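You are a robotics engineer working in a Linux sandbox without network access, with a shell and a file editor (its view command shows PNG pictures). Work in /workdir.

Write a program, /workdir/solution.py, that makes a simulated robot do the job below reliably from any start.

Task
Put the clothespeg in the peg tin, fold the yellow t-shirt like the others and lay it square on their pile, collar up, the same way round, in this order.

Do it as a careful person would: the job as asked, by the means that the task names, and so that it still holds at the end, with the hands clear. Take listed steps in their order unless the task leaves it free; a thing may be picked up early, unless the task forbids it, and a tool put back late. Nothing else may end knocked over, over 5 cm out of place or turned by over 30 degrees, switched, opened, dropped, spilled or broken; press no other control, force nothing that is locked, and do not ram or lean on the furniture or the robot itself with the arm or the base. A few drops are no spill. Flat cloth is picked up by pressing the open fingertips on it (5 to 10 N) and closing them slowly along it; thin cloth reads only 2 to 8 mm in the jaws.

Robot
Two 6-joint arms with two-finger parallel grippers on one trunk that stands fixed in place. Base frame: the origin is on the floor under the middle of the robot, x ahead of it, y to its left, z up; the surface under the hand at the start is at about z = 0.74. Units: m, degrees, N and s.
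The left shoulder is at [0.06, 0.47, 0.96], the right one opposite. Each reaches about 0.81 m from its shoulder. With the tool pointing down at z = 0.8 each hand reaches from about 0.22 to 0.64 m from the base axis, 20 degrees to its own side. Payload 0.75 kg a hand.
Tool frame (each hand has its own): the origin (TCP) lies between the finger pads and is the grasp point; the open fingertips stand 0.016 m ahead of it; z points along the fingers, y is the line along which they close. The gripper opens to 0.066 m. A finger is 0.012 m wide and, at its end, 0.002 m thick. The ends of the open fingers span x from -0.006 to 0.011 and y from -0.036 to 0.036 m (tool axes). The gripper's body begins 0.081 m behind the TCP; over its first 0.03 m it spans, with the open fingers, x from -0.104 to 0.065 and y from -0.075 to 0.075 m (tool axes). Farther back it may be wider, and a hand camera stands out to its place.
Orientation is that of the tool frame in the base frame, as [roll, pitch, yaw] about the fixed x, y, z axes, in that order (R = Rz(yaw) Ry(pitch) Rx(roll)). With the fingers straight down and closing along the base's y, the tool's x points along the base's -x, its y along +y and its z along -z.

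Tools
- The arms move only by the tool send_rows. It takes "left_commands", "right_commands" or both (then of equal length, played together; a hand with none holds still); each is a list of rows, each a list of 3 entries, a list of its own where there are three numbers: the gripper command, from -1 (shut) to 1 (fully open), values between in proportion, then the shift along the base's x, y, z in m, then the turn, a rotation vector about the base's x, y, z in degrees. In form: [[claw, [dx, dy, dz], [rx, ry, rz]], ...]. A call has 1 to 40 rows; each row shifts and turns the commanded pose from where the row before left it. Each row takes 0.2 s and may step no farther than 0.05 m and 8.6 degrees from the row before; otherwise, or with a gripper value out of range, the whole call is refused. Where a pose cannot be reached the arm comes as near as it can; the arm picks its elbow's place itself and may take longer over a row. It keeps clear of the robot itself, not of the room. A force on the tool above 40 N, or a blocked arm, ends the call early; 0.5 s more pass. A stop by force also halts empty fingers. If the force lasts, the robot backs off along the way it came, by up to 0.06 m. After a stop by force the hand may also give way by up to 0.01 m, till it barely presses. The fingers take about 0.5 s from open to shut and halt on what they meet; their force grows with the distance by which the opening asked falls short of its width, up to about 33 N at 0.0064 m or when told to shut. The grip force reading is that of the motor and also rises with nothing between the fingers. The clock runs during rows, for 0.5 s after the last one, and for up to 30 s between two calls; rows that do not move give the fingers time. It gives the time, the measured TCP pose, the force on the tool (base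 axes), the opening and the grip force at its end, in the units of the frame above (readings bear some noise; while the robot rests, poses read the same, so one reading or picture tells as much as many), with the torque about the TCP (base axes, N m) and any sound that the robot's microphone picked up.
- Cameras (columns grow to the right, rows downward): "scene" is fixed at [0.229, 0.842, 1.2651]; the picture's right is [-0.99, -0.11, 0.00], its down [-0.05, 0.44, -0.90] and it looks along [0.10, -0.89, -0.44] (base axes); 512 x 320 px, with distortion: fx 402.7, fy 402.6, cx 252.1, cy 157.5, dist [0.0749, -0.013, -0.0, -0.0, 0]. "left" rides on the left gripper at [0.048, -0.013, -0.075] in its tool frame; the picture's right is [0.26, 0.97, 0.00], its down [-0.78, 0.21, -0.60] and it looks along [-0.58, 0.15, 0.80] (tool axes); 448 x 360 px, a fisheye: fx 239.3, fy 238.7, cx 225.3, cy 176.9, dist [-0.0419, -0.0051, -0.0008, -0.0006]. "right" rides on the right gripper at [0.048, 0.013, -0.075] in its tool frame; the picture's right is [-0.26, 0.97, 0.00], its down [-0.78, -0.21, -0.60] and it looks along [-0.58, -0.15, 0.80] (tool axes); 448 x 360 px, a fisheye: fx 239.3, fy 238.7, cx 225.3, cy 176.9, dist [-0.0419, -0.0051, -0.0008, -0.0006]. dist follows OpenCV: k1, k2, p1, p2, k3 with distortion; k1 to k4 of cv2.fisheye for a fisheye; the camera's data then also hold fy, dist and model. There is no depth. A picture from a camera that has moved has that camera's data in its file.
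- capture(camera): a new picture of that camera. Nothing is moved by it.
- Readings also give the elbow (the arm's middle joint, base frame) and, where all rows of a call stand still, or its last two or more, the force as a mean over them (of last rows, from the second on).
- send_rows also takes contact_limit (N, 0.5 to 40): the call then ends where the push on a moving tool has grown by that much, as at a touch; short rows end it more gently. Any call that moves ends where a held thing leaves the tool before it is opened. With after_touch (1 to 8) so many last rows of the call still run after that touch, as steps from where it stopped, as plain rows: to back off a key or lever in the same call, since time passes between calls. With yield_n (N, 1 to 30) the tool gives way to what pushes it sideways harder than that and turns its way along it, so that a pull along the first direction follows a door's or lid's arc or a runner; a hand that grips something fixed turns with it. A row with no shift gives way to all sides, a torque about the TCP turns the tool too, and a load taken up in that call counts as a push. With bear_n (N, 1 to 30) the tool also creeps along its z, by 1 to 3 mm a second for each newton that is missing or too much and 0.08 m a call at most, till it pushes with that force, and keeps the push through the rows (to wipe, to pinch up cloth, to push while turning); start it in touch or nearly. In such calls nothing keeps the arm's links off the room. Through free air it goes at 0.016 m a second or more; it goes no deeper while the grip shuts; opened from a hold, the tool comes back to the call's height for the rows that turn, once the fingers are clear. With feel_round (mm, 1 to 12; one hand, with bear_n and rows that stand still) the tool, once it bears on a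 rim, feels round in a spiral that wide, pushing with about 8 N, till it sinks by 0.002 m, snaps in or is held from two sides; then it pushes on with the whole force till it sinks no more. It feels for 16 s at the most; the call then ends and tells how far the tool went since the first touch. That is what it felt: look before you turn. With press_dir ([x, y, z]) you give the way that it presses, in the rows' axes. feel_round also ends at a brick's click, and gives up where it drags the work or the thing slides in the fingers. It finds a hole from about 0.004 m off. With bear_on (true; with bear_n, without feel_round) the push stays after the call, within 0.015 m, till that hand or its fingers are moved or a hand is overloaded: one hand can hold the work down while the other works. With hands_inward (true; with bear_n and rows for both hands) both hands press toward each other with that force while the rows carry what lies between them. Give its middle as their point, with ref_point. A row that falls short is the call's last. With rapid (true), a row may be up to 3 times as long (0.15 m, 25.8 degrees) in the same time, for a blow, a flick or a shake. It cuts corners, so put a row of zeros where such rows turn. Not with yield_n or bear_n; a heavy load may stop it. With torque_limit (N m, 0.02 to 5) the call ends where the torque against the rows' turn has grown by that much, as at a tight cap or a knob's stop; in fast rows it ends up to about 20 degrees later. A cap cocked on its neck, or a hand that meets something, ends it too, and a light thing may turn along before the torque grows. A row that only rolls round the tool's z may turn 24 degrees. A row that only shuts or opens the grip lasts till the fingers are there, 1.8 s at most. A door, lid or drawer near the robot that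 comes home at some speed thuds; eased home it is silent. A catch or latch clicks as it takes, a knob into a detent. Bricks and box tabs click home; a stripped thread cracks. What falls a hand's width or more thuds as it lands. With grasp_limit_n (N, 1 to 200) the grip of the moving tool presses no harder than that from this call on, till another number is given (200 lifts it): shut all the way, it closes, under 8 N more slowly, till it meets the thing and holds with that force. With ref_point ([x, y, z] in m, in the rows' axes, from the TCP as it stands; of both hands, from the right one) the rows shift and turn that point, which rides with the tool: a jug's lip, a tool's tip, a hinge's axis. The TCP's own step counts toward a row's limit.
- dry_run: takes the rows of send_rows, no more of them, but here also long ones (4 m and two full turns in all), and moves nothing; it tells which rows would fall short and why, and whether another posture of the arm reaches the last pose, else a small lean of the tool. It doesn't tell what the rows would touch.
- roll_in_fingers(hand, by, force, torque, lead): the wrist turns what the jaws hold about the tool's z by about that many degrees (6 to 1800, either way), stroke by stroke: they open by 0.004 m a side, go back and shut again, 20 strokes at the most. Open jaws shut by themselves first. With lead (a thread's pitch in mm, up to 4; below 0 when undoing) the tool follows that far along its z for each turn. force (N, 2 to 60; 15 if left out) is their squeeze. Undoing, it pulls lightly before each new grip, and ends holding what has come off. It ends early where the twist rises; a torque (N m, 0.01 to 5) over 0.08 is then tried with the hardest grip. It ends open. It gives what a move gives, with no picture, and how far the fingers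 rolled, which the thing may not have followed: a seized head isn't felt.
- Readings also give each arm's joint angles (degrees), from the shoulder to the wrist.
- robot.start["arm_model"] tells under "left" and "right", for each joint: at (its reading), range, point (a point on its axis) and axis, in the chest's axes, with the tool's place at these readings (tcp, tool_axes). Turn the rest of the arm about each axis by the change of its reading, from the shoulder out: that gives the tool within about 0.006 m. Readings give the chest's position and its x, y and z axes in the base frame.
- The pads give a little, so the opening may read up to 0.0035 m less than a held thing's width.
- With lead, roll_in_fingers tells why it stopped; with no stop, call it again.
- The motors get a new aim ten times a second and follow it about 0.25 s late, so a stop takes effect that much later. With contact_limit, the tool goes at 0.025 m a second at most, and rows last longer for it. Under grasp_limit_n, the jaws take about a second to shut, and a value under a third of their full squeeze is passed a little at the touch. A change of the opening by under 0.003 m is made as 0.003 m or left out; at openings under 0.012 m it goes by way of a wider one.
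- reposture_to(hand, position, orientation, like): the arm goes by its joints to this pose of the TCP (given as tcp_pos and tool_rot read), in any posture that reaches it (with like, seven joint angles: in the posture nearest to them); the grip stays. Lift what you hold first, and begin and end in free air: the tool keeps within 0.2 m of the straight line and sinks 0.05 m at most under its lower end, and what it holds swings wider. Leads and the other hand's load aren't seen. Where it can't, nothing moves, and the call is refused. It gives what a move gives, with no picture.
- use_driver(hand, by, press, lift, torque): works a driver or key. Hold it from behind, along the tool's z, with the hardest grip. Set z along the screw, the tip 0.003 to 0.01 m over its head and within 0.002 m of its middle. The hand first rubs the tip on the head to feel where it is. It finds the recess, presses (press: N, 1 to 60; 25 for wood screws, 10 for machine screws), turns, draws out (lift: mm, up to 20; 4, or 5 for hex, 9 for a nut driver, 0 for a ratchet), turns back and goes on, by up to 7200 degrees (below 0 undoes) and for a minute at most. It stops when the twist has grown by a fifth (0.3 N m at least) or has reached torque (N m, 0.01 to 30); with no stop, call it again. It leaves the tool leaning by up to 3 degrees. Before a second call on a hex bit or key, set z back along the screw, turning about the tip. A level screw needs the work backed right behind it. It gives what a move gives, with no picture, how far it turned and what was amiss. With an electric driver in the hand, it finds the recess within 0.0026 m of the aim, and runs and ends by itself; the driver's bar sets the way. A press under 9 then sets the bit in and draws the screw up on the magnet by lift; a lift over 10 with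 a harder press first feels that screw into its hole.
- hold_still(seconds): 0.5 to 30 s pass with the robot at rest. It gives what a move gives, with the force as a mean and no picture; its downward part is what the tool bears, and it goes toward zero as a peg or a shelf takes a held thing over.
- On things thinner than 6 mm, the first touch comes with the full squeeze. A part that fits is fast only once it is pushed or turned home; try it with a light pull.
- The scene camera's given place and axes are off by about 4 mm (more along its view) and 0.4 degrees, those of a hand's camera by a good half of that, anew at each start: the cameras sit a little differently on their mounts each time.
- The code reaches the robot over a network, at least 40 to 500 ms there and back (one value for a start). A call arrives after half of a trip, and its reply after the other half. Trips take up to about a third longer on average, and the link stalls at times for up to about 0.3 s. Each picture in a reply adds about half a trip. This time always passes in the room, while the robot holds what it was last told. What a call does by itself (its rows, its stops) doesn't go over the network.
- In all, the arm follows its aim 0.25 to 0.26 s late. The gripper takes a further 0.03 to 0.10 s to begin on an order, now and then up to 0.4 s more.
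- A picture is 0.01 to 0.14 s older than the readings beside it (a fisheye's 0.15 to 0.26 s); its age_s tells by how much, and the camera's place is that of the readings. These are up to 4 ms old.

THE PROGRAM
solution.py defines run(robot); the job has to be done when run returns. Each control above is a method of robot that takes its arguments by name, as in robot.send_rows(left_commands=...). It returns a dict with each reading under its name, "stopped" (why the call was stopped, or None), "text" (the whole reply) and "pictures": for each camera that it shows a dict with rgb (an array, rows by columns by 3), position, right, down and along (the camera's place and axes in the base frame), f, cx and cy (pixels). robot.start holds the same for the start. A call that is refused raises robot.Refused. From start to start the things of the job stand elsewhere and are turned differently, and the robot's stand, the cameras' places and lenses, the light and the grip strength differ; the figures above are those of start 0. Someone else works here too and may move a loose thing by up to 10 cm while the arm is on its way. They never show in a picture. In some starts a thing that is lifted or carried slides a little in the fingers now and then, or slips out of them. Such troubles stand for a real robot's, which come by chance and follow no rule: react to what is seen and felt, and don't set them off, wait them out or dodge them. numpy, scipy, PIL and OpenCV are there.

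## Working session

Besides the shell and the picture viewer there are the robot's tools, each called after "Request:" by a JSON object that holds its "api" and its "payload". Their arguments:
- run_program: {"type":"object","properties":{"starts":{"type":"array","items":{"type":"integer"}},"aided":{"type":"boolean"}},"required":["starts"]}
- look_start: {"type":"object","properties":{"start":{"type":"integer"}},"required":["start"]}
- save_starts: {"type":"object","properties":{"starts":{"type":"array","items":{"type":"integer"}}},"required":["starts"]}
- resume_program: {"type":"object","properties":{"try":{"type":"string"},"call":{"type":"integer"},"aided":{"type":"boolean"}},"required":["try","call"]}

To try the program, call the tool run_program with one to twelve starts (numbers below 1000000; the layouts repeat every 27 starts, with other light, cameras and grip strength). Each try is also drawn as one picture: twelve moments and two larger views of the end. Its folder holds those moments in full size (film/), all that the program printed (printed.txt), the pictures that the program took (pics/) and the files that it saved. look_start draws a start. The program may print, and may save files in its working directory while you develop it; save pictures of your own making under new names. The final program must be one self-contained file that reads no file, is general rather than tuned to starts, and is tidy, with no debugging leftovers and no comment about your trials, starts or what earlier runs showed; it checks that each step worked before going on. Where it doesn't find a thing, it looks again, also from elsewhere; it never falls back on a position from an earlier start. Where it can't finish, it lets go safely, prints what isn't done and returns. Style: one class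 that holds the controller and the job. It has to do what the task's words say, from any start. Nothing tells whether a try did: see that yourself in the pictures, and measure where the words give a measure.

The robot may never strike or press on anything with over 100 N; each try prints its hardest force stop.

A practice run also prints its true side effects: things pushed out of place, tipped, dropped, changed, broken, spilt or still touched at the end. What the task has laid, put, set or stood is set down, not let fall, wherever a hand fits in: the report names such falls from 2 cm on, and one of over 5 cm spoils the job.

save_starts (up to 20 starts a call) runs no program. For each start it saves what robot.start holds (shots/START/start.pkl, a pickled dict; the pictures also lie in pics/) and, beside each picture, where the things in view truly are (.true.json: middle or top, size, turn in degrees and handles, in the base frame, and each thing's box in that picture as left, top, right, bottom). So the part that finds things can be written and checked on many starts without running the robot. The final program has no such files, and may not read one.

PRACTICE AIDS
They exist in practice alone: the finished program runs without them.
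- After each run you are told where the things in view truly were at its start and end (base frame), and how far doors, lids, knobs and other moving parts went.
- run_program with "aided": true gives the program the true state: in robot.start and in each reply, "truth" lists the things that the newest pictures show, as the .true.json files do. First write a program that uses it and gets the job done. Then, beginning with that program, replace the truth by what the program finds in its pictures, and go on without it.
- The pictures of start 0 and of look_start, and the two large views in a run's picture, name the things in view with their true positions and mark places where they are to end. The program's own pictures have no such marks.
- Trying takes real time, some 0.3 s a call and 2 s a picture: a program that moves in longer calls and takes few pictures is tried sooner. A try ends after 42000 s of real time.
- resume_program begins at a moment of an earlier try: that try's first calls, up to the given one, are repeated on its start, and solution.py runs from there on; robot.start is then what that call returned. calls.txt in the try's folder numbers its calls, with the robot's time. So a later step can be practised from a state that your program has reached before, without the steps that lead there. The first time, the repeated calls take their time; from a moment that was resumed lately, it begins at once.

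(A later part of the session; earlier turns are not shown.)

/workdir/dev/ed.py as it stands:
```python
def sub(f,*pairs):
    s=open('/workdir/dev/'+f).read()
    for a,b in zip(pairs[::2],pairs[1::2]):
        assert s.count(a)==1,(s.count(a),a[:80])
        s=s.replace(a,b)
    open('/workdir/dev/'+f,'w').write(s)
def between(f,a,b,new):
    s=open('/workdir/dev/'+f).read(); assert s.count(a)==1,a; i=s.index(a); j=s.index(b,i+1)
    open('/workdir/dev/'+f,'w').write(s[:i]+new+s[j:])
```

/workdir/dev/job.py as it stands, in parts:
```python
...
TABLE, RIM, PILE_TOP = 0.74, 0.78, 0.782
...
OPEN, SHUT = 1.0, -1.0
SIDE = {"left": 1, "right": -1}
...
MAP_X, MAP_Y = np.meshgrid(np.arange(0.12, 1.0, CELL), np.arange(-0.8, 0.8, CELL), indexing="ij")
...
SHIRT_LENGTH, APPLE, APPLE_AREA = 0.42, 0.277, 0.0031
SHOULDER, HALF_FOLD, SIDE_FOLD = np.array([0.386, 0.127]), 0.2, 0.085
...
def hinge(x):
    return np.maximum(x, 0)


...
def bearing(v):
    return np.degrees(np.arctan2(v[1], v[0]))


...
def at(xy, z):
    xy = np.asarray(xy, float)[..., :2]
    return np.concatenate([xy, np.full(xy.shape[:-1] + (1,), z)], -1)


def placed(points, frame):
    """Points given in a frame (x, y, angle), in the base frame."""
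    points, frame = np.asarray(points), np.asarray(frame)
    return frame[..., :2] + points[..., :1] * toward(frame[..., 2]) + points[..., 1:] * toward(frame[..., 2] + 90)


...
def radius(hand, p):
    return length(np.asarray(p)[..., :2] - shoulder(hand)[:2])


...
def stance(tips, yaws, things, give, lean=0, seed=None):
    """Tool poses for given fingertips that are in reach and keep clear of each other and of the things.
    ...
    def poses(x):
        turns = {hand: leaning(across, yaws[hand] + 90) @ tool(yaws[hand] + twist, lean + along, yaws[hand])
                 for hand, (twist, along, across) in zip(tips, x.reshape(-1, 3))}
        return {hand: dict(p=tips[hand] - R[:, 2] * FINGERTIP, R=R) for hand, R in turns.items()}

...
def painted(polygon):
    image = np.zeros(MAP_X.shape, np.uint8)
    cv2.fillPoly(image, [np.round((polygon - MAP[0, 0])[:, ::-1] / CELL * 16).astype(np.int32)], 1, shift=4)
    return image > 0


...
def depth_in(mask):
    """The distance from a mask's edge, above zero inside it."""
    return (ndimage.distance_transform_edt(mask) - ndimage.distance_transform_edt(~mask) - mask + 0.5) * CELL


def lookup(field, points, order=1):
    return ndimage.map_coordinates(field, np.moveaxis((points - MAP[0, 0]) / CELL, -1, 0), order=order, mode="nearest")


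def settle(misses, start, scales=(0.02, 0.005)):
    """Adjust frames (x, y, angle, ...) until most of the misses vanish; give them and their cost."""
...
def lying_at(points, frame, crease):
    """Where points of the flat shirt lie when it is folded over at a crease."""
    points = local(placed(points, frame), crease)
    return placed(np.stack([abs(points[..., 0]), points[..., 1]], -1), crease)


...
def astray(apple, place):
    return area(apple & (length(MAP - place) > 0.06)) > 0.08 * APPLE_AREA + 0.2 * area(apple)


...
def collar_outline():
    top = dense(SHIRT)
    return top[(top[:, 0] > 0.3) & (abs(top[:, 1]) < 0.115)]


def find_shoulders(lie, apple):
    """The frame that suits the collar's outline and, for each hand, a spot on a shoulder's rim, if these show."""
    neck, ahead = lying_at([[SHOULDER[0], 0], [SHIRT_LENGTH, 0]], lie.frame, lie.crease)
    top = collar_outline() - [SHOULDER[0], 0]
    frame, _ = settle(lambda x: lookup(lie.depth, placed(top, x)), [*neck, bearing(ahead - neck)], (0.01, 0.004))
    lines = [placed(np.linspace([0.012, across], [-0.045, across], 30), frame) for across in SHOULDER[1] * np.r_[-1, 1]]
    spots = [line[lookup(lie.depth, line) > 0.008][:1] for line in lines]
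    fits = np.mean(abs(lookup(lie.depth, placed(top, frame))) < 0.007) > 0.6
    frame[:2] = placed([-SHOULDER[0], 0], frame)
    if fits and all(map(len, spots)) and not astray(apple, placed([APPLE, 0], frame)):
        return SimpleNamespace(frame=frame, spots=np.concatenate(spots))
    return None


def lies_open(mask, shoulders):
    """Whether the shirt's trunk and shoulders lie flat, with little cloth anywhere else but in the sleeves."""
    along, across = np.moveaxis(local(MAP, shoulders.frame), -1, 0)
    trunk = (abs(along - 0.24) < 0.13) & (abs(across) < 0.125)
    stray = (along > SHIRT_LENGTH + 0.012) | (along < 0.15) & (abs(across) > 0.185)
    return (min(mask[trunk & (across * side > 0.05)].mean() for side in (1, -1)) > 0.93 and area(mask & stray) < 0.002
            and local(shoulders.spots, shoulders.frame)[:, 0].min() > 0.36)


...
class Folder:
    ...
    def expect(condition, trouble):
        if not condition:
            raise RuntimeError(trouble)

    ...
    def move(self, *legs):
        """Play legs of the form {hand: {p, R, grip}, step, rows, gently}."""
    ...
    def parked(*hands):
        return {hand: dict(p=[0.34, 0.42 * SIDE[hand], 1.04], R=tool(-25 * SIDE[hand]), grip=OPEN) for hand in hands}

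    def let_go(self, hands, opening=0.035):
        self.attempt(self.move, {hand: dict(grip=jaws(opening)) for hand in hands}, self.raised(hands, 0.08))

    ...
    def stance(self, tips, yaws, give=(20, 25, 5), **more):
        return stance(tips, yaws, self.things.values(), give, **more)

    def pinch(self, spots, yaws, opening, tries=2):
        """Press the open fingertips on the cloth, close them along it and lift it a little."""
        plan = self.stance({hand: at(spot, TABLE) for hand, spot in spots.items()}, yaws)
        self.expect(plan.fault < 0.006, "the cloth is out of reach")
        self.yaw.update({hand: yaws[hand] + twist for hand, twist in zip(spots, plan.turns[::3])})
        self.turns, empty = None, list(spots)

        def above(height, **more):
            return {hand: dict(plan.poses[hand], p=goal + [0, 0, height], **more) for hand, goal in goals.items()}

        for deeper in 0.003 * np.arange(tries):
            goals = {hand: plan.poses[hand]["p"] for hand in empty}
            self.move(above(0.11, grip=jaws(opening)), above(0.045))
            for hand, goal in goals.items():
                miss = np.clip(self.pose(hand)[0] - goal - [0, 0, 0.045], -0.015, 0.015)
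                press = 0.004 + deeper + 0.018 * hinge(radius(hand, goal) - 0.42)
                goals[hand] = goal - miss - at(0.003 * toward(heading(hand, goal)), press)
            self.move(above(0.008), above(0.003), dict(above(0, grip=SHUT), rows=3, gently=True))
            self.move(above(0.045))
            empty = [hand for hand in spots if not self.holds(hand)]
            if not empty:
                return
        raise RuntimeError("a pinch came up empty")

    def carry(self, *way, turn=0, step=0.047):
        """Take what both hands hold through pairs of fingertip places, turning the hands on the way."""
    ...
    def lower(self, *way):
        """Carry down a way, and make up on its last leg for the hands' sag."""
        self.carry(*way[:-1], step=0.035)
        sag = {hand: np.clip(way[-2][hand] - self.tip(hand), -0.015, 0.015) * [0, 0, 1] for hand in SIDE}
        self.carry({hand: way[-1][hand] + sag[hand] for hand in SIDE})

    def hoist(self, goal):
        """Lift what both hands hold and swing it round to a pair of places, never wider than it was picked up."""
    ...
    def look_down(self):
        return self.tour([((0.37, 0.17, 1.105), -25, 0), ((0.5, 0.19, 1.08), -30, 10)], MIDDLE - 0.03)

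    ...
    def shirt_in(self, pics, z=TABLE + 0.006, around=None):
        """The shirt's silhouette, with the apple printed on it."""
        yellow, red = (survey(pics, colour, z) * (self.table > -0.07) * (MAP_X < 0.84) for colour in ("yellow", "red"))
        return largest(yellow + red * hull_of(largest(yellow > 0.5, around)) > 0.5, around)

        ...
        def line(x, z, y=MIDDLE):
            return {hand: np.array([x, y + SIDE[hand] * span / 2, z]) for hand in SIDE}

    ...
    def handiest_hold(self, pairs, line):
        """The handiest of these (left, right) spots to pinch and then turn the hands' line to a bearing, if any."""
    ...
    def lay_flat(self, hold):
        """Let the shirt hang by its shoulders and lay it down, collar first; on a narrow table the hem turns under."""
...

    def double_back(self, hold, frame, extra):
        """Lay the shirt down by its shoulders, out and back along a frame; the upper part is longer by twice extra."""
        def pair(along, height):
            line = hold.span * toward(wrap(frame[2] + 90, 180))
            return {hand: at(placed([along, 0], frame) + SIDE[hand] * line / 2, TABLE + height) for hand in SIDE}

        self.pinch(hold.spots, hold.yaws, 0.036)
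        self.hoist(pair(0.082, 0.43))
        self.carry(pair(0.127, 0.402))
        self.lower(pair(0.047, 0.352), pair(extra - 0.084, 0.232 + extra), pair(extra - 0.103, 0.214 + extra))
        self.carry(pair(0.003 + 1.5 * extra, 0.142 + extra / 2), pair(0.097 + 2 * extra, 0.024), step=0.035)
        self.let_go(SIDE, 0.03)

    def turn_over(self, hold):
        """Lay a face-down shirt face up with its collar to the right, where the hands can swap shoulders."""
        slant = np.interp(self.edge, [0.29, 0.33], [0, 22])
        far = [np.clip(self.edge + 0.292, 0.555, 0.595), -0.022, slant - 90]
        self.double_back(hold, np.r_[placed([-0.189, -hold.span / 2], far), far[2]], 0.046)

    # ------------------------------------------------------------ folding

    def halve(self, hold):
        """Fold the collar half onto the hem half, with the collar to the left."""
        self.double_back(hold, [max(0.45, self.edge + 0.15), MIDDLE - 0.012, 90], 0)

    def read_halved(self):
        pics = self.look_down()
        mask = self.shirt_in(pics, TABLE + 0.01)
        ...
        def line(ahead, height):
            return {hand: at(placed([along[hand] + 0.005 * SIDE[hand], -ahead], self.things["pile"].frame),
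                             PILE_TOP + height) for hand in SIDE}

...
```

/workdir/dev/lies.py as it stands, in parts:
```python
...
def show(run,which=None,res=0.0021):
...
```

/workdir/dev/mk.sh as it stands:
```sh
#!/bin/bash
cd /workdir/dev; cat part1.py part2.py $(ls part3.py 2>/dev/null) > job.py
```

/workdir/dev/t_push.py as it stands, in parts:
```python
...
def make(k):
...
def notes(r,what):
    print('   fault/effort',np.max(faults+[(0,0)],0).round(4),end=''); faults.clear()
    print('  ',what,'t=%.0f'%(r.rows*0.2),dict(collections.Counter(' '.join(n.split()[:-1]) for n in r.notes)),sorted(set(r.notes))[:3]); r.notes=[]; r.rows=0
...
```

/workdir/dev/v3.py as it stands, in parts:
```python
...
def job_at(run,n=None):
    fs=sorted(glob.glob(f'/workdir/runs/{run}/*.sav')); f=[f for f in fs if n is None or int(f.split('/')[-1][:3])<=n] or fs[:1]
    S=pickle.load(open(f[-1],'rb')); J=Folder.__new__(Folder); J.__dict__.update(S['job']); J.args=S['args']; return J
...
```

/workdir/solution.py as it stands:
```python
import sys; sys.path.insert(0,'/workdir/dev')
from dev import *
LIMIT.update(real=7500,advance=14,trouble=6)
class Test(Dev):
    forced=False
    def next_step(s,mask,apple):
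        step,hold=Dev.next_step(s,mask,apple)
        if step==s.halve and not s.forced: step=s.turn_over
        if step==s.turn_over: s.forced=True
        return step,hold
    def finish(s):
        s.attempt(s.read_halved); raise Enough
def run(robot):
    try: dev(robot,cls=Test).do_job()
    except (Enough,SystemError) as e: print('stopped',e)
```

View /workdir/dev/out/m.png

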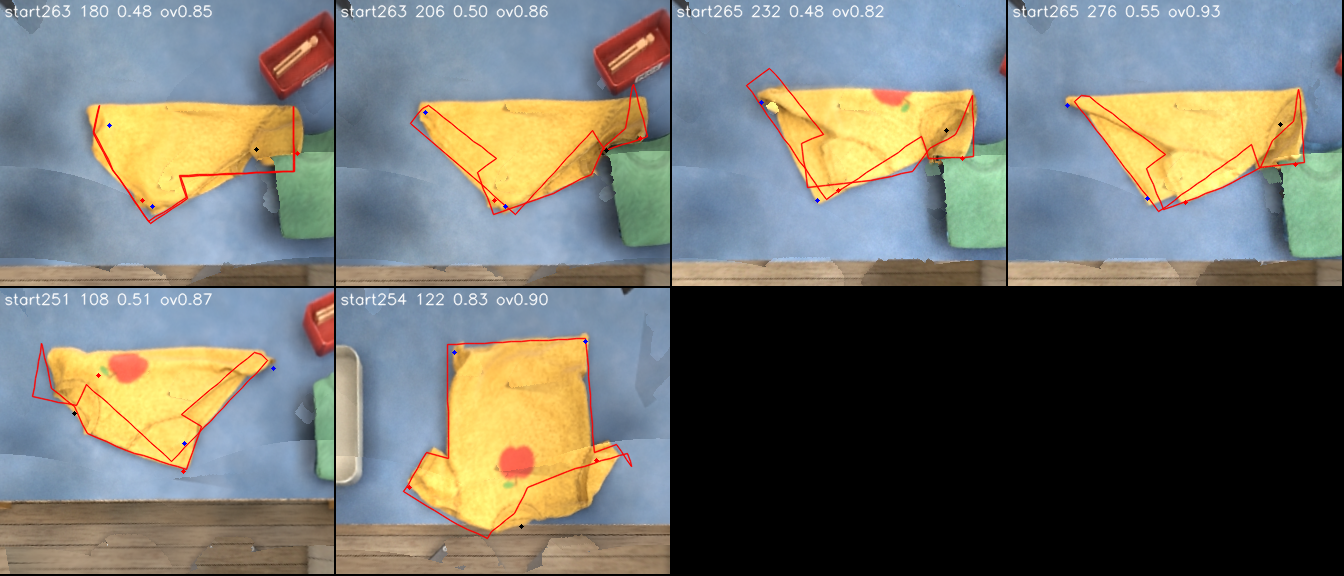

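```bash
cd /workdir/runs; grep -E "^#115 " 031_start251/log.txt | cut -c180-420 ; grep -E "^#129 " 031_start254/log.txt | cut -c180-420; grep -h -E "pinch \[[0-9.]+ s,[456] rows" 030_*/log.txt 031_*/log.txt | grep -oE "[lr] \[[0-9.,-]+\] e\[[0-9,-]+\] lean [0-9]+ F\[[0-9,-]+\] w[0-9.]+" | python3 -c "
import sys,re,numpy as np
R=[]
for l in sys.stdin:
    v=[float(x) for x in re.findall(r'-?[\d.]+',l)]; s=1 if l[0]=='l' else -1
    if v[2]<0.765: R.append([np.hypot(v[0]-.06,v[1]-.47*s),v[6],v[5],np.linalg.norm(v[7:10]),v[9],v[10]])
R=np.array(R)
for a,b in ((0,.45),(.45,.55),(.55,.6),(.6,.64),(.64,.67),(.67,.69),(.69,.73)):
    m=R[(R[:,0]>=a)&(R[:,0]<b)]; print(a,b,len(m),'lean %.0f ez %.1f F mean %.1f max %.0f Fz %.1f empty %d'%(m[:,1].mean(),m[:,2].mean(),m[:,3].mean(),m[:,3].max(),m[:,4].mean(),(m[:,5]<0.8).sum()))
"
```

```text
 commanded pose is now the measured one | l [0.605,0.296,0.748] e[-7,-4,16] lean 2 F[3,-1,-2] w37.1 | r [0.661,-0.137,0.746] e[-5,-1,18] lean 32 F[2,0,0] w36.4 stops so far: 1, the hardest at 40 N stopped in row 3 (right hand): the force on 
commanded pose is now the measured one | l [0.67,0.159,0.745] e[2,4,16] lean 31 F[5,-3,0] w17.8 | r [0.467,-0.156,0.746] e[-5,3,12] lean 0 F[0,0,5] w17.5 stops so far: 1, the hardest at 54 N stopped in row 4 (left hand): the force on the too
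0 0.45 80 lean 3 ez 12.4 F mean 15.1 max 23 Fz 14.8 empty 1
0.45 0.55 130 lean 0 ez 10.9 F mean 12.0 max 18 Fz 11.6 empty 1
0.55 0.6 91 lean 2 ez 10.8 F mean 11.6 max 16 Fz 10.6 empty 0
0.6 0.64 40 lean 10 ez 11.2 F mean 12.8 max 24 Fz 11.3 empty 0
0.64 0.67 35 lean 24 ez 12.6 F mean 12.5 max 20 Fz 11.1 empty 1
0.67 0.69 10 lean 32 ez 13.9 F mean 10.0 max 15 Fz 8.0 empty 1
0.69 0.73 5 lean 40 ez 11.6 F mean 8.9 max 10 Fz 8.8 empty 0
```

```bash
cd /workdir/dev; cat > t_tilt.py <<'EOF'
from v3 import *
import re
rows=[]
for f in sorted(glob.glob('/workdir/runs/03[01]_*/log.txt')):
    run=f.split('/')[-2]; L=open(f).read().split('\n'); J=job_at(run,100)
    for i,l in enumerate(L):
        m=re.match(r'\s+> pinch \[\{(.*?)\} \{(.*?)\} ([\d.]+)',l)
        if not m: continue
        spots={h:np.array(eval(v)) for h,v in re.findall(r'(\w+):(\[.*?\])',m[1])}; yaws={h:float(v) for h,v in re.findall(r'(\w+):(\S+)',m[2])}
        if max(radius(h,s) for h,s in spots.items())<0.645 or i+2>=len(L): continue
        plan=stance({h:at(s,TABLE) for h,s in spots.items()},yaws,[],(20,25,5))
        for h,s in spots.items():
            if radius(h,s)>0.645:
                R=plan.poses[h]['R']; e=re.search(r'\| %s \[.*?\] e\[(.*?)\] lean (\d+) F\[(.*?)\] w([\d.]+)'%h[0],L[i+2])
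                if e: rows.append((abs(R[2,1])*float(m[3])*500,'%s %s r%.3f lean %.0f ytilt %.1f mm xtilt %.2f e[%s] F[%s] w%s %s'%(run,h,radius(h,s),np.degrees(np.arccos(-R[2,2])),abs(R[2,1])*float(m[3])*500,R[2,0],e[1],e[3],e[4],'STOP' if 'passed' in L[i+2] else '')))
for r in sorted(rows)[::-1][:32]: print(r[1])
EOF
python3 t_tilt.py; grep -h "passed its limit" ../runs/030_*/log.txt | grep "^#" | cut -c1-130
```

```text
031_start254 right r0.700 lean 34 ytilt 15.2 mm xtilt 0.03 e[-1,5,10] F[0,0,8] w2.2 
031_start268 left r0.700 lean 35 ytilt 14.4 mm xtilt 0.24 e[6,4,14] F[2,0,8] w3.2 
031_start254 left r0.694 lean 31 ytilt 13.9 mm xtilt 0.13 e[2,4,16] F[5,-3,0] w17.8 STOP
031_start251 right r0.696 lean 34 ytilt 13.2 mm xtilt -0.30 e[-5,-1,18] F[2,0,0] w36.4 STOP
031_start251 right r0.684 lean 28 ytilt 12.4 mm xtilt -0.13 e[-1,4,14] F[-4,-2,9] w3.2 
031_start269 right r0.680 lean 29 ytilt 12.1 mm xtilt 0.18 e[3,2,10] F[-3,-8,10] w0.0 
031_start246 left r0.708 lean 43 ytilt 11.2 mm xtilt -0.55 e[4,-1,14] F[0,1,9] w1.8 
031_start268 right r0.668 lean 22 ytilt 10.4 mm xtilt -0.00 e[1,7,9] F[0,1,8] w0.0 
031_start265 right r0.667 lean 22 ytilt 10.3 mm xtilt -0.03 e[4,-2,8] F[-3,-2,10] w4.0 
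031_start254 left r0.702 lean 43 ytilt 8.2 mm xtilt -0.62 e[6,0,16] F[1,-1,9] w7.0 
031_start246 right r0.668 lean 29 ytilt 8.0 mm xtilt -0.39 e[1,6,14] F[2,3,11] w2.0 
030_start229 right r0.664 lean 29 ytilt 7.3 mm xtilt -0.40 e[-5,0,14] F[-1,-1,1] w17.0 STOP
031_start246 right r0.660 lean 28 ytilt 6.8 mm xtilt -0.39 e[1,6,19] F[-3,-2,13] w3.4 
031_start251 left r0.649 lean 21 ytilt 6.7 mm xtilt 0.26 e[-5,-6,11] F[-7,0,16] w3.2 
031_start251 left r0.684 lean 39 ytilt 6.5 mm xtilt -0.58 e[3,0,15] F[-2,2,10] w6.6 
031_start254 right r0.665 lean 36 ytilt 2.8 mm xtilt -0.57 e[0,4,15] F[-2,-2,11] w3.1 
031_start265 right r0.648 lean 29 ytilt 2.7 mm xtilt -0.48 e[-2,0,11] F[-5,-6,15] w5.5 
031_start260 left r0.689 lean 41 ytilt 1.6 mm xtilt -0.65 e[1,-6,12] F[-4,3,9] w4.9 
031_start267 left r0.672 lean 34 ytilt 1.1 mm xtilt -0.56 e[0,-5,9] F[-5,5,8] w6.5 
031_start269 right r0.655 lean 25 ytilt 1.0 mm xtilt 0.42 e[5,2,11] F[2,2,9] w3.0 
030_start229 right r0.658 lean 27 ytilt 0.7 mm xtilt -0.45 e[5,2,20] F[1,0,12] w6.0 
031_start253 right r0.664 lean 30 ytilt 0.6 mm xtilt 0.49 e[3,0,12] F[1,2,10] w3.7 
031_start246 left r0.647 lean 21 ytilt 0.5 mm xtilt -0.36 e[4,0,12] F[-1,3,9] w3.6 
031_start253 right r0.658 lean 28 ytilt 0.4 mm xtilt 0.47 e[2,0,12] F[-2,-3,9] w3.5 
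031_start251 right r0.648 lean 18 ytilt 0.4 mm xtilt -0.32 e[1,-6,13] F[-8,-11,15] w3.8 
031_start265 right r0.652 lean 24 ytilt 0.4 mm xtilt 0.41 e[0,0,10] F[-6,-4,9] w4.7 
031_start269 left r0.683 lean 30 ytilt 0.4 mm xtilt -0.49 e[1,-8,18] F[-5,2,11] w4.7 
030_start235 right r0.659 lean 22 ytilt 0.3 mm xtilt -0.37 e[5,-2,13] F[0,-1,11] w2.1 
030_start237 right r0.669 lean 27 ytilt 0.2 mm xtilt -0.45 e[3,2,15] F[-4,-8,13] w3.9 
030_start236 right r0.652 lean 19 ytilt 0.2 mm xtilt -0.32 e[3,1,13] F[2,2,12] w2.3 
030_start216 right r0.649 lean 17 ytilt 0.2 mm xtilt -0.30 e[3,-2,11] F[-2,-3,9] w5.0 
031_start269 right r0.667 lean 24 ytilt 0.2 mm xtilt -0.41 e[9,-2,13] F[-4,-7,10] w2.3 
#115 advance.pinch [172.6 s,5 rows,real 30/2808] stopped in row 4 (right hand): the force on the tool passed its limit at 42 N (th
#576 fetch_pile.push [863.9 s,2 rows,real 4/10562] stopped in row 2 (right hand): the force on the tool passed its limit at 44 N (
```

```bash
cd /workdir/dev; cp part3.py part3_v4.py; python3 - <<'EOF'
from ed import *
between('part2.py','def find_shoulders','def lies_open','''def rim_spots(depth, frame, across):
    """For each hand, a spot just inside the rim of a shoulder that lies across from a frame; none where it is not."""
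    lines = [placed(np.linspace([0.012, side], [-0.045, side], 30), frame) for side in (-across, across)]
    return np.concatenate([line[lookup(depth, line) > 0.008][:1] for line in lines])


def find_shoulders(lie, apple):
    """The frame that suits the collar's outline and the spots to pinch on the shoulders, if these show."""
    neck, ahead = lying_at([[SHOULDER[0], 0], [SHIRT_LENGTH, 0]], lie.frame, lie.crease)
    top = collar_outline() - [SHOULDER[0], 0]
    frame, _ = settle(lambda x: lookup(lie.depth, placed(top, x)), [*neck, bearing(ahead - neck)], (0.01, 0.004))
    spots = rim_spots(lie.depth, frame, SHOULDER[1])
    fits = np.mean(abs(lookup(lie.depth, placed(top, frame))) < 0.007) > 0.6
    frame[:2] = placed([-SHOULDER[0], 0], frame)
    if fits and len(spots) == 2 and not astray(apple, placed([APPLE, 0], frame)):
        return SimpleNamespace(frame=frame, spots=spots)
    return None


''')
between('part3.py','    def double_back','    # ------------------------------------------------------------ folding','''    def double_back(self, hold, frame, span, extra):
        """Lay the shirt down by its shoulders, out and back along a frame; the upper part is longer by twice extra."""
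        def pair(along, height):
            return {hand: at(placed([along, 0], frame) + [SIDE[hand] * span / 2, 0], TABLE + height) for hand in SIDE}

        self.pinch(hold.spots, hold.yaws, 0.036)
        self.hoist(pair(0.082, 0.43))
        self.carry(pair(0.127, 0.402))
        self.lower(pair(0.047, 0.352), pair(extra - 0.084, 0.232 + extra), pair(extra - 0.103, 0.214 + extra))
        self.carry(pair(0.003 + 1.5 * extra, 0.142 + extra / 2), pair(0.097 + 2 * extra, 0.024), step=0.035)
        self.let_go(SIDE, 0.03)

    def turn_over(self, hold):
        """Lay a face-down shirt face up with its collar to the right, swap its shoulders there and lay it flat."""
        far = np.clip(self.edge + 0.292, 0.555, 0.595)
        span = min(hold.span, far - self.edge - 0.032)
        self.double_back(hold, [far - span / 2, 0.173, -90], span, 0.046)
        spots = rim_spots(depth_in(self.shirt_in(self.look_down())), [far - span / 2, -0.022, -90], span / 2)
        swapped = len(spots) == 2 and self.handiest_hold([spots], 90)
        self.expect(swapped, "the turned shirt's shoulders are out of reach")
        swapped.span = hold.span
        self.lay_flat(swapped)

''')
sub('part3.py','MIDDLE - 0.012, 90], 0)','MIDDLE - 0.012, 90], hold.span, 0)',
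'''        def above(height, **more):
            return {hand: dict(plan.poses[hand], p=goal + [0, 0, height], **more) for hand, goal in goals.items()}
''','''        def above(height, apart=0, **more):
            """So high over the goals, and higher by what one of two fingers, that far apart, hangs lower."""
            return {hand: dict(pose, p=goals[hand] + [0, 0, height + 0.4 * apart * abs(pose["R"][2, 1])], **more)
                    for hand, pose in plan.poses.items() if hand in goals}
''','self.move(above(0.008), above(0.003), dict(above(0, grip=SHUT), rows=3, gently=True))','self.move(above(0.008, opening), above(0.003, opening), dict(above(0, grip=SHUT), rows=3, gently=True))')
EOF
./mk.sh; cat > t_turn.py <<'EOF'
from t_push import *
import job
for k,E in ((26,.22),(20,.26),(20,.28),(20,.30),(3,.328),(8,.372),(8,.384)):
    J,r=make(k); J.edge=E; J.table=depth_in(painted(np.array([[E,-0.76],[0.95,-0.76],[0.95,0.63],[E,0.63]]))); print(k,'edge',E)
    fr=np.r_[0.355+hinge(E-0.295)+0.378,0.05,180]
    hold=J.handiest_hold([placed([[0.378,-0.127],[0.378,0.127]],fr)],0)
    oh=J.handiest_hold
    def hh(*a):
        h=oh(*a); notes(r,'turn; swapped %s %s'%(np.round(a[0],3).tolist(),h and round(h.cost,1))); return h
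    J.handiest_hold=hh
    J.look_down=lambda:J.move(J.parked(*SIDE))
    for rim in (-0.005,-0.025,-0.05):
        J.shirt_in=lambda p:(MAP_Y>rim)&(MAP_Y<0.25)
        try: J.turn_over(hold); notes(r,'lay')
        except RuntimeError as e: print('   FAIL',e)
        J.move(J.parked(*SIDE)); r.notes=[]
EOF
python3 t_turn.py
```

```text
26 edge 0.22
   fault/effort [4.0000e-04 2.9397e+00]   turn; swapped [[[0.296, 0.003], [0.555, 0.003]]] 4.1 t=22 {} []
   fault/effort [4.0000e-04 4.9575e+00]   lay t=18 {} []
   fault/effort [2.0000e-04 2.9397e+00]   turn; swapped [[[0.296, -0.016], [0.555, -0.016]]] 3.2 t=23 {} []
   fault/effort [2.0000e-04 4.9602e+00]   lay t=18 {} []
   fault/effort [1.0000e-04 2.9397e+00]   turn; swapped [[[0.296, -0.034], [0.555, -0.034]]] 2.7 t=23 {} []
   fault/effort [2.0000e-04 4.9556e+00]   lay t=18 {} []
20 edge 0.26
   fault/effort [4.0000e-04 2.9397e+00]   turn; swapped [[[0.296, 0.003], [0.555, 0.003]]] 4.1 t=23 {} []
   fault/effort [4.0000e-04 4.9575e+00]   lay t=18 {} []
   fault/effort [2.0000e-04 2.9397e+00]   turn; swapped [[[0.296, -0.016], [0.555, -0.016]]] 3.2 t=23 {} []
   fault/effort [2.0000e-04 4.9602e+00]   lay t=18 {} []
   fault/effort [1.0000e-04 2.9397e+00]   turn; swapped [[[0.296, -0.034], [0.555, -0.034]]] 2.7 t=23 {} []
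   fault/effort [2.0000e-04 4.9556e+00]   lay t=18 {} []
20 edge 0.28
   fault/effort [7.0000e-04 3.3069e+00]   turn; swapped [[[0.313, 0.003], [0.572, 0.003]]] 4.8 t=23 {} []
   fault/effort [7.0000e-04 4.9587e+00]   lay t=18 {} []
   fault/effort [3.0000e-04 3.0851e+00]   turn; swapped [[[0.313, -0.016], [0.572, -0.016]]] 3.7 t=23 {} []
   fault/effort [3.0000e-04 4.9579e+00]   lay t=18 {} []
   fault/effort [1.0000e-04 3.0851e+00]   turn; swapped [[[0.313, -0.034], [0.572, -0.034]]] 3.1 t=23 {} []
   fault/effort [2.0000e-04 4.9581e+00]   lay t=18 {} []
20 edge 0.3
   fault/effort [1.400e-03 4.574e+00]   turn; swapped [[[0.333, 0.003], [0.592, 0.003]]] 6.1 t=23 {} []
   fault/effort [1.4000e-03 4.8933e+00]   lay t=17 {} []
   fault/effort [8.0000e-04 3.2703e+00]   turn; swapped [[[0.333, -0.016], [0.592, -0.016]]] 4.7 t=23 {} []
   fault/effort [8.0000e-04 4.8955e+00]   lay t=17 {} []
   fault/effort [3.0000e-04 3.2703e+00]   turn; swapped [[[0.333, -0.034], [0.592, -0.034]]] 3.8 t=23 {} []
   fault/effort [3.0000e-04 4.8951e+00]   lay t=17 {} []
3 edge 0.328
   fault/effort [1.6000e-03 4.8293e+00]   turn; swapped [[[0.36, 0.003], [0.595, 0.003]]] 6.3 t=22 {} []
   fault/effort [1.6000e-03 4.8293e+00]   lay t=17 {} []
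   fault/effort [8.0000e-04 3.4552e+00]   turn; swapped [[[0.36, -0.016], [0.595, -0.016]]] 5.0 t=23 {} []
   fault/effort [8.0000e-04 4.5569e+00]   lay t=17 {} []
   fault/effort [4.0000e-04 3.3818e+00]   turn; swapped [[[0.36, -0.034], [0.595, -0.034]]] 4.0 t=23 {} []
   fault/effort [4.0000e-04 4.5591e+00]   lay t=17 {} []
8 edge 0.372
   fault/effort [1.7000e-03 5.0274e+00]   turn; swapped [[[0.404, 0.003], [0.595, 0.003]]] 6.5 t=23 {} []
   fault/effort [1.7000e-03 5.0274e+00]   lay t=17 {'right': 1} ['right table']
   fault/effort [1.1000e-03 3.7873e+00]   turn; swapped [[[0.404, -0.016], [0.595, -0.016]]] 5.3 t=23 {} []
   fault/effort [8.0000e-04 4.1139e+00]   lay t=17 {'gap': 2} ['gap 0.004']
   fault/effort [1.1000e-03 3.5614e+00]   turn; swapped [[[0.404, -0.034], [0.595, -0.034]]] 4.4 t=23 {} []
   fault/effort [5.0000e-04 4.0977e+00]   lay t=17 {'gap': 2} ['gap 0.003']
8 edge 0.384
   fault/effort [1.5000e-03 5.2905e+00]   turn; swapped [[[0.416, 0.003], [0.595, 0.003]]] 6.8 t=24 {} []
   fault/effort [1.4000e-03 5.2905e+00]   lay t=17 {} []
   fault/effort [1.5000e-03 3.9457e+00]   turn; swapped [[[0.416, -0.016], [0.595, -0.016]]] 5.4 t=24 {} []
   fault/effort [1.0000e-03 4.0066e+00]   lay t=17 {} []
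   fault/effort [1.5000e-03 3.8802e+00]   turn; swapped [[[0.416, -0.034], [0.595, -0.034]]] 4.6 t=24 {} []
   fault/effort [5.000e-04 4.005e+00]   lay t=17 {} []
```

```bash
cd /workdir/dev; python3 - <<'EOF'
from ed import *
sub('part3.py','0.173, -90]','0.167, -90]','[far - span / 2, -0.022, -90], span / 2','[far - span / 2, -0.028, -90], span / 2')
EOF
./mk.sh; python3 t_turn.py | grep -v "^   fault.*{} \[\]$"; awk 'length>120' job.py; sed -i 's/real=7500/real=8000/' ../solution.py
```

```text
26 edge 0.22
20 edge 0.26
20 edge 0.28
20 edge 0.3
3 edge 0.328
8 edge 0.372
   fault/effort [4.0000e-04 4.0803e+00]   lay t=17 {'gap': 2} ['gap 0.004']
8 edge 0.384
```

Request:
{"api": "run_program", "payload": {"starts": [272,273,278,279,281,290,292,294,295,300,305,308], "aided": true}}

```text
start 272: the program ran to its end; ended at 497 s after 318 calls; force stops 0; side effects: wash tee is still touched; picture: runs/032_start272/film.png
truly, at the start (base frame, m): clothespeg middle [0.415, 0.252, 0.748], turned -47.0 degrees; wash tin top [0.646, -0.209, 0.744], turned -59.0 degrees; yellow t-shirt middle [0.418, 0.508, 0.777], its own corners (two of the hem, then the upper outer ends) [[0.404, 0.486, 0.745], [0.407, 0.538, 0.746], [0.374, 0.588, 0.745], [0.472, 0.466, 0.745]], the middle of its top edge [0.411, 0.533, 0.813], 18% lying open; folded green t-shirt middle [0.38, -0.284, 0.771], turned -75.0 degrees; folded blue t-shirt middle [0.393, -0.283, 0.75], turned -77.0 degrees; washing tray middle [0.413, 0.515, 0.76], turned -85.0 degrees; peg tin middle [0.646, -0.209, 0.762], turned -59.0 degrees
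truly, at the end (base frame, m): yellow t-shirt middle [0.718, 0.012, 1.017], its own corners (two of the hem, then the upper outer ends) [[0.69, 0.159, 0.808], [0.741, -0.137, 0.808], [0.732, -0.145, 1.053], [0.722, 0.189, 1.066]], the middle of its top edge [0.681, 0.001, 1.18], 19% lying open; peg tin middle [0.641, -0.212, 0.762], turned -61.0 degrees
Shirt: the shirt slipped
Shirt: stopped in row 1 (right hand): the held thing left the tool; the commanded pose is now the measured one
stopped time limit

start 273: the program ran to its end; ended at 386 s after 240 calls; force stops 0; side effects: none; picture: runs/032_start273/film.png
truly, at the start (base frame, m): clothespeg middle [0.438, 0.059, 0.748], turned 22.0 degrees; wash tin top [0.711, -0.341, 0.744], turned -73.0 degrees; yellow t-shirt middle [0.555, 0.271, 0.777], its own corners (two of the hem, then the upper outer ends) [[0.538, 0.251, 0.745], [0.549, 0.302, 0.746], [0.524, 0.356, 0.745], [0.603, 0.222, 0.745]], the middle of its top edge [0.552, 0.297, 0.813], 18% lying open
truly, at the end (base frame, m): clothespeg middle [0.722, -0.339, 0.752], turned -72.0 degrees; wash tin top [0.703, -0.343, 0.744], turned -72.0 degrees; yellow t-shirt middle [0.468, 0.115, 0.746], its own corners (two of the hem, then the upper outer ends) [[0.323, 0.215, 0.742], [0.614, 0.168, 0.741], [0.679, 0.126, 0.749], [0.282, 0.146, 0.687]], the middle of its top edge [0.465, 0.208, 0.745], 48% lying open; washing tray middle [0.545, 0.48, 0.76], turned -90.0 degrees; peg tin middle [0.703, -0.343, 0.762], turned -72.0 degrees
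stopped

start 278: the program ran to its end; ended at 494 s after 290 calls; force stops 0; side effects: wash tee is still touched; picture: runs/032_start278/film.png
truly, at the start (base frame, m): clothespeg middle [0.511, 0.195, 0.748], turned -59.0 degrees; wash tin top [0.742, -0.307, 0.744], turned -69.0 degrees; yellow t-shirt middle [0.579, 0.42, 0.777], its own corners (two of the hem, then the upper outer ends) [[0.57, 0.396, 0.745], [0.563, 0.448, 0.746], [0.522, 0.49, 0.745], [0.641, 0.389, 0.745]], the middle of its top edge [0.568, 0.444, 0.813], 18% lying open; washing tray middle [0.573, 0.426, 0.76], turned -74.0 degrees
truly, at the end (base frame, m): yellow t-shirt middle [0.498, 0.21, 0.776], its own corners (two of the hem, then the upper outer ends) [[0.539, -0.042, 0.751], [0.496, 0.125, 0.742], [0.566, 0.291, 0.756], [0.467, 0.217, 0.748]], the middle of its top edge [0.518, 0.336, 0.874], 27% lying open; folded green t-shirt middle [0.512, -0.324, 0.771], turned -91.0 degrees; folded blue t-shirt middle [0.523, -0.333, 0.75], turned -94.0 degrees; peg tin middle [0.74, -0.304, 0.762], turned -64.0 degrees; washing tray middle [0.575, 0.63, 0.76], turned -90.0 degrees
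stopped time limit

start 279: the program ran to its end; ended at 466 s after 226 calls; force stops 0; side effects: none; picture: runs/032_start279/film.png
truly, at the start (base frame, m): clothespeg middle [0.319, -0.022, 0.748], turned -15.0 degrees; wash tin top [0.641, -0.466, 0.744], turned -110.0 degrees; yellow t-shirt middle [0.435, 0.243, 0.777], its own corners (two of the hem, then the upper outer ends) [[0.428, 0.218, 0.745], [0.416, 0.269, 0.746], [0.37, 0.307, 0.745], [0.499, 0.22, 0.745]], the middle of its top edge [0.421, 0.266, 0.813], 18% lying open; washing tray middle [0.428, 0.248, 0.76], turned -67.0 degrees; folded green t-shirt middle [0.411, -0.455, 0.771], turned -86.0 degrees; folded blue t-shirt middle [0.425, -0.46, 0.75], turned -89.0 degrees
truly, at the end (base frame, m): clothespeg middle [0.638, -0.463, 0.752], turned 71.0 degrees; wash tin top [0.641, -0.466, 0.744], turned -110.0 degrees; yellow t-shirt middle [0.453, 0.11, 0.749], its own corners (two of the hem, then the upper outer ends) [[0.371, 0.165, 0.742], [0.655, 0.166, 0.748], [0.588, 0.12, 0.775], [0.302, 0.071, 0.771]], the middle of its top edge [0.428, 0.204, 0.761], 47% lying open; washing tray middle [0.42, 0.489, 0.76], turned -90.0 degrees
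stopped

start 281: the program ran to its end; ended at 487 s after 289 calls; force stops 0; side effects: wash tee is still touched; picture: runs/032_start281/film.png
truly, at the start (base frame, m): clothespeg middle [0.442, 0.042, 0.748], turned 144.0 degrees; wash tin top [0.716, -0.427, 0.744], turned -97.0 degrees; yellow t-shirt middle [0.547, 0.285, 0.777], its own corners (two of the hem, then the upper outer ends) [[0.536, 0.262, 0.745], [0.534, 0.315, 0.746], [0.496, 0.361, 0.745], [0.606, 0.25, 0.745]], the middle of its top edge [0.539, 0.31, 0.813], 18% lying open; washing tray middle [0.542, 0.292, 0.76], turned -79.0 degrees
truly, at the end (base frame, m): clothespeg middle [0.73, -0.427, 0.752], turned -99.0 degrees; wash tin top [0.713, -0.427, 0.744], turned -98.0 degrees; yellow t-shirt middle [0.512, 0.056, 0.746], its own corners (two of the hem, then the upper outer ends) [[0.736, 0.212, 0.743], [0.697, -0.08, 0.752], [0.427, -0.193, 0.753], [0.428, 0.276, 0.744]], the middle of its top edge [0.335, 0.044, 0.743], 86% lying open; washing tray middle [0.536, 0.481, 0.76], turned -90.0 degrees; folded green t-shirt middle [0.477, -0.485, 0.771], turned -98.0 degrees; folded blue t-shirt middle [0.485, -0.5, 0.75], turned -101.0 degrees
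stopped time limit

start 290: the program ran to its end; ended at 381 s after 247 calls; force stops 0; side effects: none; picture: runs/032_start290/film.png
truly, at the start (base frame, m): clothespeg middle [0.395, 0.168, 0.748], turned 6.0 degrees; wash tin top [0.7, -0.209, 0.744], turned -56.0 degrees; yellow t-shirt middle [0.483, 0.423, 0.777], its own corners (two of the hem, then the upper outer ends) [[0.463, 0.407, 0.745], [0.483, 0.455, 0.746], [0.469, 0.513, 0.745], [0.521, 0.366, 0.745]], the middle of its top edge [0.486, 0.449, 0.813], 18% lying open; washing tray middle [0.481, 0.431, 0.76], turned -104.0 degrees; folded green t-shirt middle [0.439, -0.242, 0.771], turned -85.0 degrees; folded blue t-shirt middle [0.453, -0.246, 0.75], turned -88.0 degrees
truly, at the end (base frame, m): clothespeg middle [0.716, -0.199, 0.752], turned -54.0 degrees; wash tin top [0.694, -0.211, 0.744], turned -55.0 degrees; yellow t-shirt middle [0.458, 0.108, 0.749], its own corners (two of the hem, then the upper outer ends) [[0.326, 0.216, 0.747], [0.623, 0.138, 0.741], [0.63, 0.12, 0.76], [0.257, 0.121, 0.709]], the middle of its top edge [0.456, 0.221, 0.742], 49% lying open; folded green t-shirt middle [0.431, -0.242, 0.771], turned -86.0 degrees; folded blue t-shirt middle [0.45, -0.246, 0.75], turned -88.0 degrees; peg tin middle [0.694, -0.211, 0.762], turned -55.0 degrees
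stopped

start 292: the program ran to its end; ended at 480 s after 257 calls; force stops 0; side effects: none; picture: runs/032_start292/film.png
truly, at the start (base frame, m): clothespeg middle [0.49, 0.171, 0.748], turned -165.0 degrees; yellow t-shirt middle [0.449, 0.358, 0.777], its own corners (two of the hem, then the upper outer ends) [[0.431, 0.34, 0.745], [0.445, 0.39, 0.746], [0.423, 0.446, 0.745], [0.494, 0.306, 0.745]], the middle of its top edge [0.448, 0.385, 0.813], 18% lying open; folded green t-shirt middle [0.412, -0.233, 0.771], turned -88.0 degrees; folded blue t-shirt middle [0.424, -0.239, 0.75], turned -90.0 degrees; washing tray middle [0.446, 0.367, 0.76], turned -97.0 degrees
truly, at the end (base frame, m): clothespeg middle [0.67, -0.355, 0.752], turned -123.0 degrees; wash tin top [0.668, -0.352, 0.744], turned -121.0 degrees; yellow t-shirt middle [0.441, 0.108, 0.749], its own corners (two of the hem, then the upper outer ends) [[0.286, 0.221, 0.742], [0.576, 0.16, 0.741], [0.639, 0.128, 0.747], [0.352, 0.093, 0.761]], the middle of its top edge [0.449, 0.206, 0.757], 46% lying open; folded green t-shirt middle [0.41, -0.234, 0.771], turned -88.0 degrees; folded blue t-shirt middle [0.423, -0.24, 0.75], turned -90.0 degrees; peg tin middle [0.668, -0.352, 0.762], turned -121.0 degrees
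stopped

start 294: the program ran to its end; ended at 480 s after 286 calls; force stops 0; side effects: wash tee is still touched; picture: runs/032_start294/film.png
truly, at the start (base frame, m): clothespeg middle [0.345, -0.035, 0.748], turned -44.0 degrees; wash tin top [0.697, -0.439, 0.744], turned -56.0 degrees; yellow t-shirt middle [0.416, 0.194, 0.777], its own corners (two of the hem, then the upper outer ends) [[0.403, 0.172, 0.745], [0.406, 0.224, 0.746], [0.372, 0.274, 0.745], [0.472, 0.153, 0.745]], the middle of its top edge [0.41, 0.22, 0.813], 18% lying open; washing tray middle [0.412, 0.201, 0.76], turned -84.0 degrees; folded green t-shirt middle [0.43, -0.501, 0.771], turned -78.0 degrees; folded blue t-shirt middle [0.443, -0.5, 0.75], turned -81.0 degrees
truly, at the end (base frame, m): clothespeg middle [0.702, -0.438, 0.752], turned 127.0 degrees; yellow t-shirt middle [0.712, 0.015, 0.986], its own corners (two of the hem, then the upper outer ends) [[0.739, 0.177, 0.767], [0.739, -0.111, 0.769], [0.701, -0.175, 1.065], [0.677, 0.162, 1.049]], the middle of its top edge [0.668, 0.011, 1.104], 16% lying open
stopped time limit

start 295: the program ran to its end; ended at 543 s after 336 calls; force stops 0; side effects: wash tee is still touched; picture: runs/032_start295/film.png
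truly, at the start (base frame, m): clothespeg middle [0.408, 0.181, 0.748], turned -153.0 degrees; yellow t-shirt middle [0.408, 0.372, 0.777], its own corners (two of the hem, then the upper outer ends) [[0.39, 0.354, 0.745], [0.404, 0.404, 0.746], [0.383, 0.46, 0.745], [0.453, 0.32, 0.745]], the middle of its top edge [0.407, 0.398, 0.813], 18% lying open; washing tray middle [0.405, 0.38, 0.76], turned -97.0 degrees; folded green t-shirt middle [0.457, -0.338, 0.771], turned -63.0 degrees; folded blue t-shirt middle [0.469, -0.344, 0.75], turned -65.0 degrees
truly, at the end (base frame, m): clothespeg middle [0.697, -0.369, 0.752], turned -91.0 degrees; wash tin top [0.686, -0.369, 0.744], turned -90.0 degrees; yellow t-shirt middle [0.539, 0.064, 0.753], its own corners (two of the hem, then the upper outer ends) [[0.42, 0.058, 0.742], [0.538, 0.279, 0.742], [0.419, 0.23, 0.747], [0.59, -0.23, 0.769]], the middle of its top edge [0.456, -0.016, 0.748], 51% lying open; peg tin middle [0.686, -0.369, 0.762], turned -90.0 degrees; folded blue t-shirt middle [0.469, -0.344, 0.75], turned -65.0 degrees; folded green t-shirt middle [0.457, -0.338, 0.771], turned -63.0 degrees; washing tray middle [0.404, 0.584, 0.76], turned -90.0 degrees; twine spool middle [0.85, 0.55, 0.776], turned -90.0 degrees; clay pot middle [0.84, -0.57, 0.782], turned -90.0 degrees
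Peg: the grasp missed the peg
stopped time limit

start 300: the program ran to its end; ended at 380 s after 235 calls; force stops 0; side effects: none; picture: runs/032_start300/film.png
truly, at the start (base frame, m): clothespeg middle [0.438, 0.059, 0.748], turned 22.0 degrees; yellow t-shirt middle [0.555, 0.271, 0.777], its own corners (two of the hem, then the upper outer ends) [[0.538, 0.251, 0.745], [0.549, 0.302, 0.746], [0.524, 0.356, 0.745], [0.603, 0.222, 0.745]], the middle of its top edge [0.552, 0.297, 0.813], 18% lying open; washing tray middle [0.551, 0.279, 0.76], turned -93.0 degrees; folded green t-shirt middle [0.466, -0.482, 0.771], turned -87.0 degrees
truly, at the end (base frame, m): clothespeg middle [0.719, -0.335, 0.752], turned -71.0 degrees; wash tin top [0.703, -0.343, 0.744], turned -71.0 degrees; yellow t-shirt middle [0.473, 0.107, 0.744], its own corners (two of the hem, then the upper outer ends) [[0.331, 0.202, 0.742], [0.626, 0.183, 0.745], [0.679, 0.12, 0.757], [0.308, 0.123, 0.661]], the middle of its top edge [0.466, 0.221, 0.742], 49% lying open; washing tray middle [0.552, 0.476, 0.76], turned -90.0 degrees; peg tin middle [0.703, -0.343, 0.762], turned -71.0 degrees
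stopped

start 305: the program ran to its end; ended at 522 s after 291 calls; force stops 1, the hardest at 40 N; side effects: wash tee is still touched; picture: runs/032_start305/film.png
truly, at the start (base frame, m): clothespeg middle [0.511, 0.195, 0.748], turned -59.0 degrees; yellow t-shirt middle [0.579, 0.42, 0.777], its own corners (two of the hem, then the upper outer ends) [[0.57, 0.396, 0.745], [0.563, 0.448, 0.746], [0.522, 0.49, 0.745], [0.641, 0.389, 0.745]], the middle of its top edge [0.568, 0.444, 0.813], 18% lying open; folded green t-shirt middle [0.512, -0.324, 0.771], turned -91.0 degrees; folded blue t-shirt middle [0.523, -0.333, 0.75], turned -94.0 degrees; washing tray middle [0.573, 0.426, 0.76], turned -74.0 degrees
truly, at the end (base frame, m): clothespeg middle [0.757, -0.295, 0.752], turned -65.0 degrees; wash tin top [0.73, -0.308, 0.744], turned -64.0 degrees; yellow t-shirt middle [0.494, 0.106, 0.773], its own corners (two of the hem, then the upper outer ends) [[0.526, 0.175, 0.762], [0.525, 0.302, 0.882], [0.423, 0.034, 0.763], [0.457, -0.002, 0.741]], the middle of its top edge [0.569, 0.072, 0.765], 27% lying open; folded green t-shirt middle [0.512, -0.324, 0.771], turned -91.0 degrees; folded blue t-shirt middle [0.523, -0.333, 0.75], turned -94.0 degrees; washing tray middle [0.577, 0.631, 0.76], turned -91.0 degrees; peg tin middle [0.73, -0.308, 0.762], turned -64.0 degrees
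Shirt: stopped in row 4 (right hand): the force on the tool passed its limit at 40 N (the readings are from after the stop); the commanded pose is now the measured one
stopped time limit

start 308: the program ran to its end; ended at 446 s after 273 calls; force stops 0; side effects: wash tee is still touched; picture: runs/032_start308/film.png
truly, at the start (base frame, m): clothespeg middle [0.442, 0.042, 0.748], turned 144.0 degrees; yellow t-shirt middle [0.547, 0.285, 0.777], its own corners (two of the hem, then the upper outer ends) [[0.536, 0.262, 0.745], [0.534, 0.315, 0.746], [0.496, 0.361, 0.745], [0.606, 0.25, 0.745]], the middle of its top edge [0.539, 0.31, 0.813], 18% lying open; washing tray middle [0.542, 0.292, 0.76], turned -79.0 degrees
truly, at the end (base frame, m): yellow t-shirt middle [0.559, 0.047, 0.755], its own corners (two of the hem, then the upper outer ends) [[0.594, -0.259, 0.773], [0.431, -0.015, 0.742], [0.592, 0.301, 0.773], [0.495, 0.062, 0.759]], the middle of its top edge [0.501, 0.186, 0.742], 39% lying open; washing tray middle [0.534, 0.479, 0.76], turned -90.0 degrees; peg tin middle [0.708, -0.427, 0.762], turned -99.0 degrees; folded green t-shirt middle [0.477, -0.485, 0.771], turned -98.0 degrees; folded blue t-shirt middle [0.485, -0.5, 0.75], turned -101.0 degrees; twine spool middle [0.95, 0.45, 0.776], turned -90.0 degrees
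stopped time limit
```

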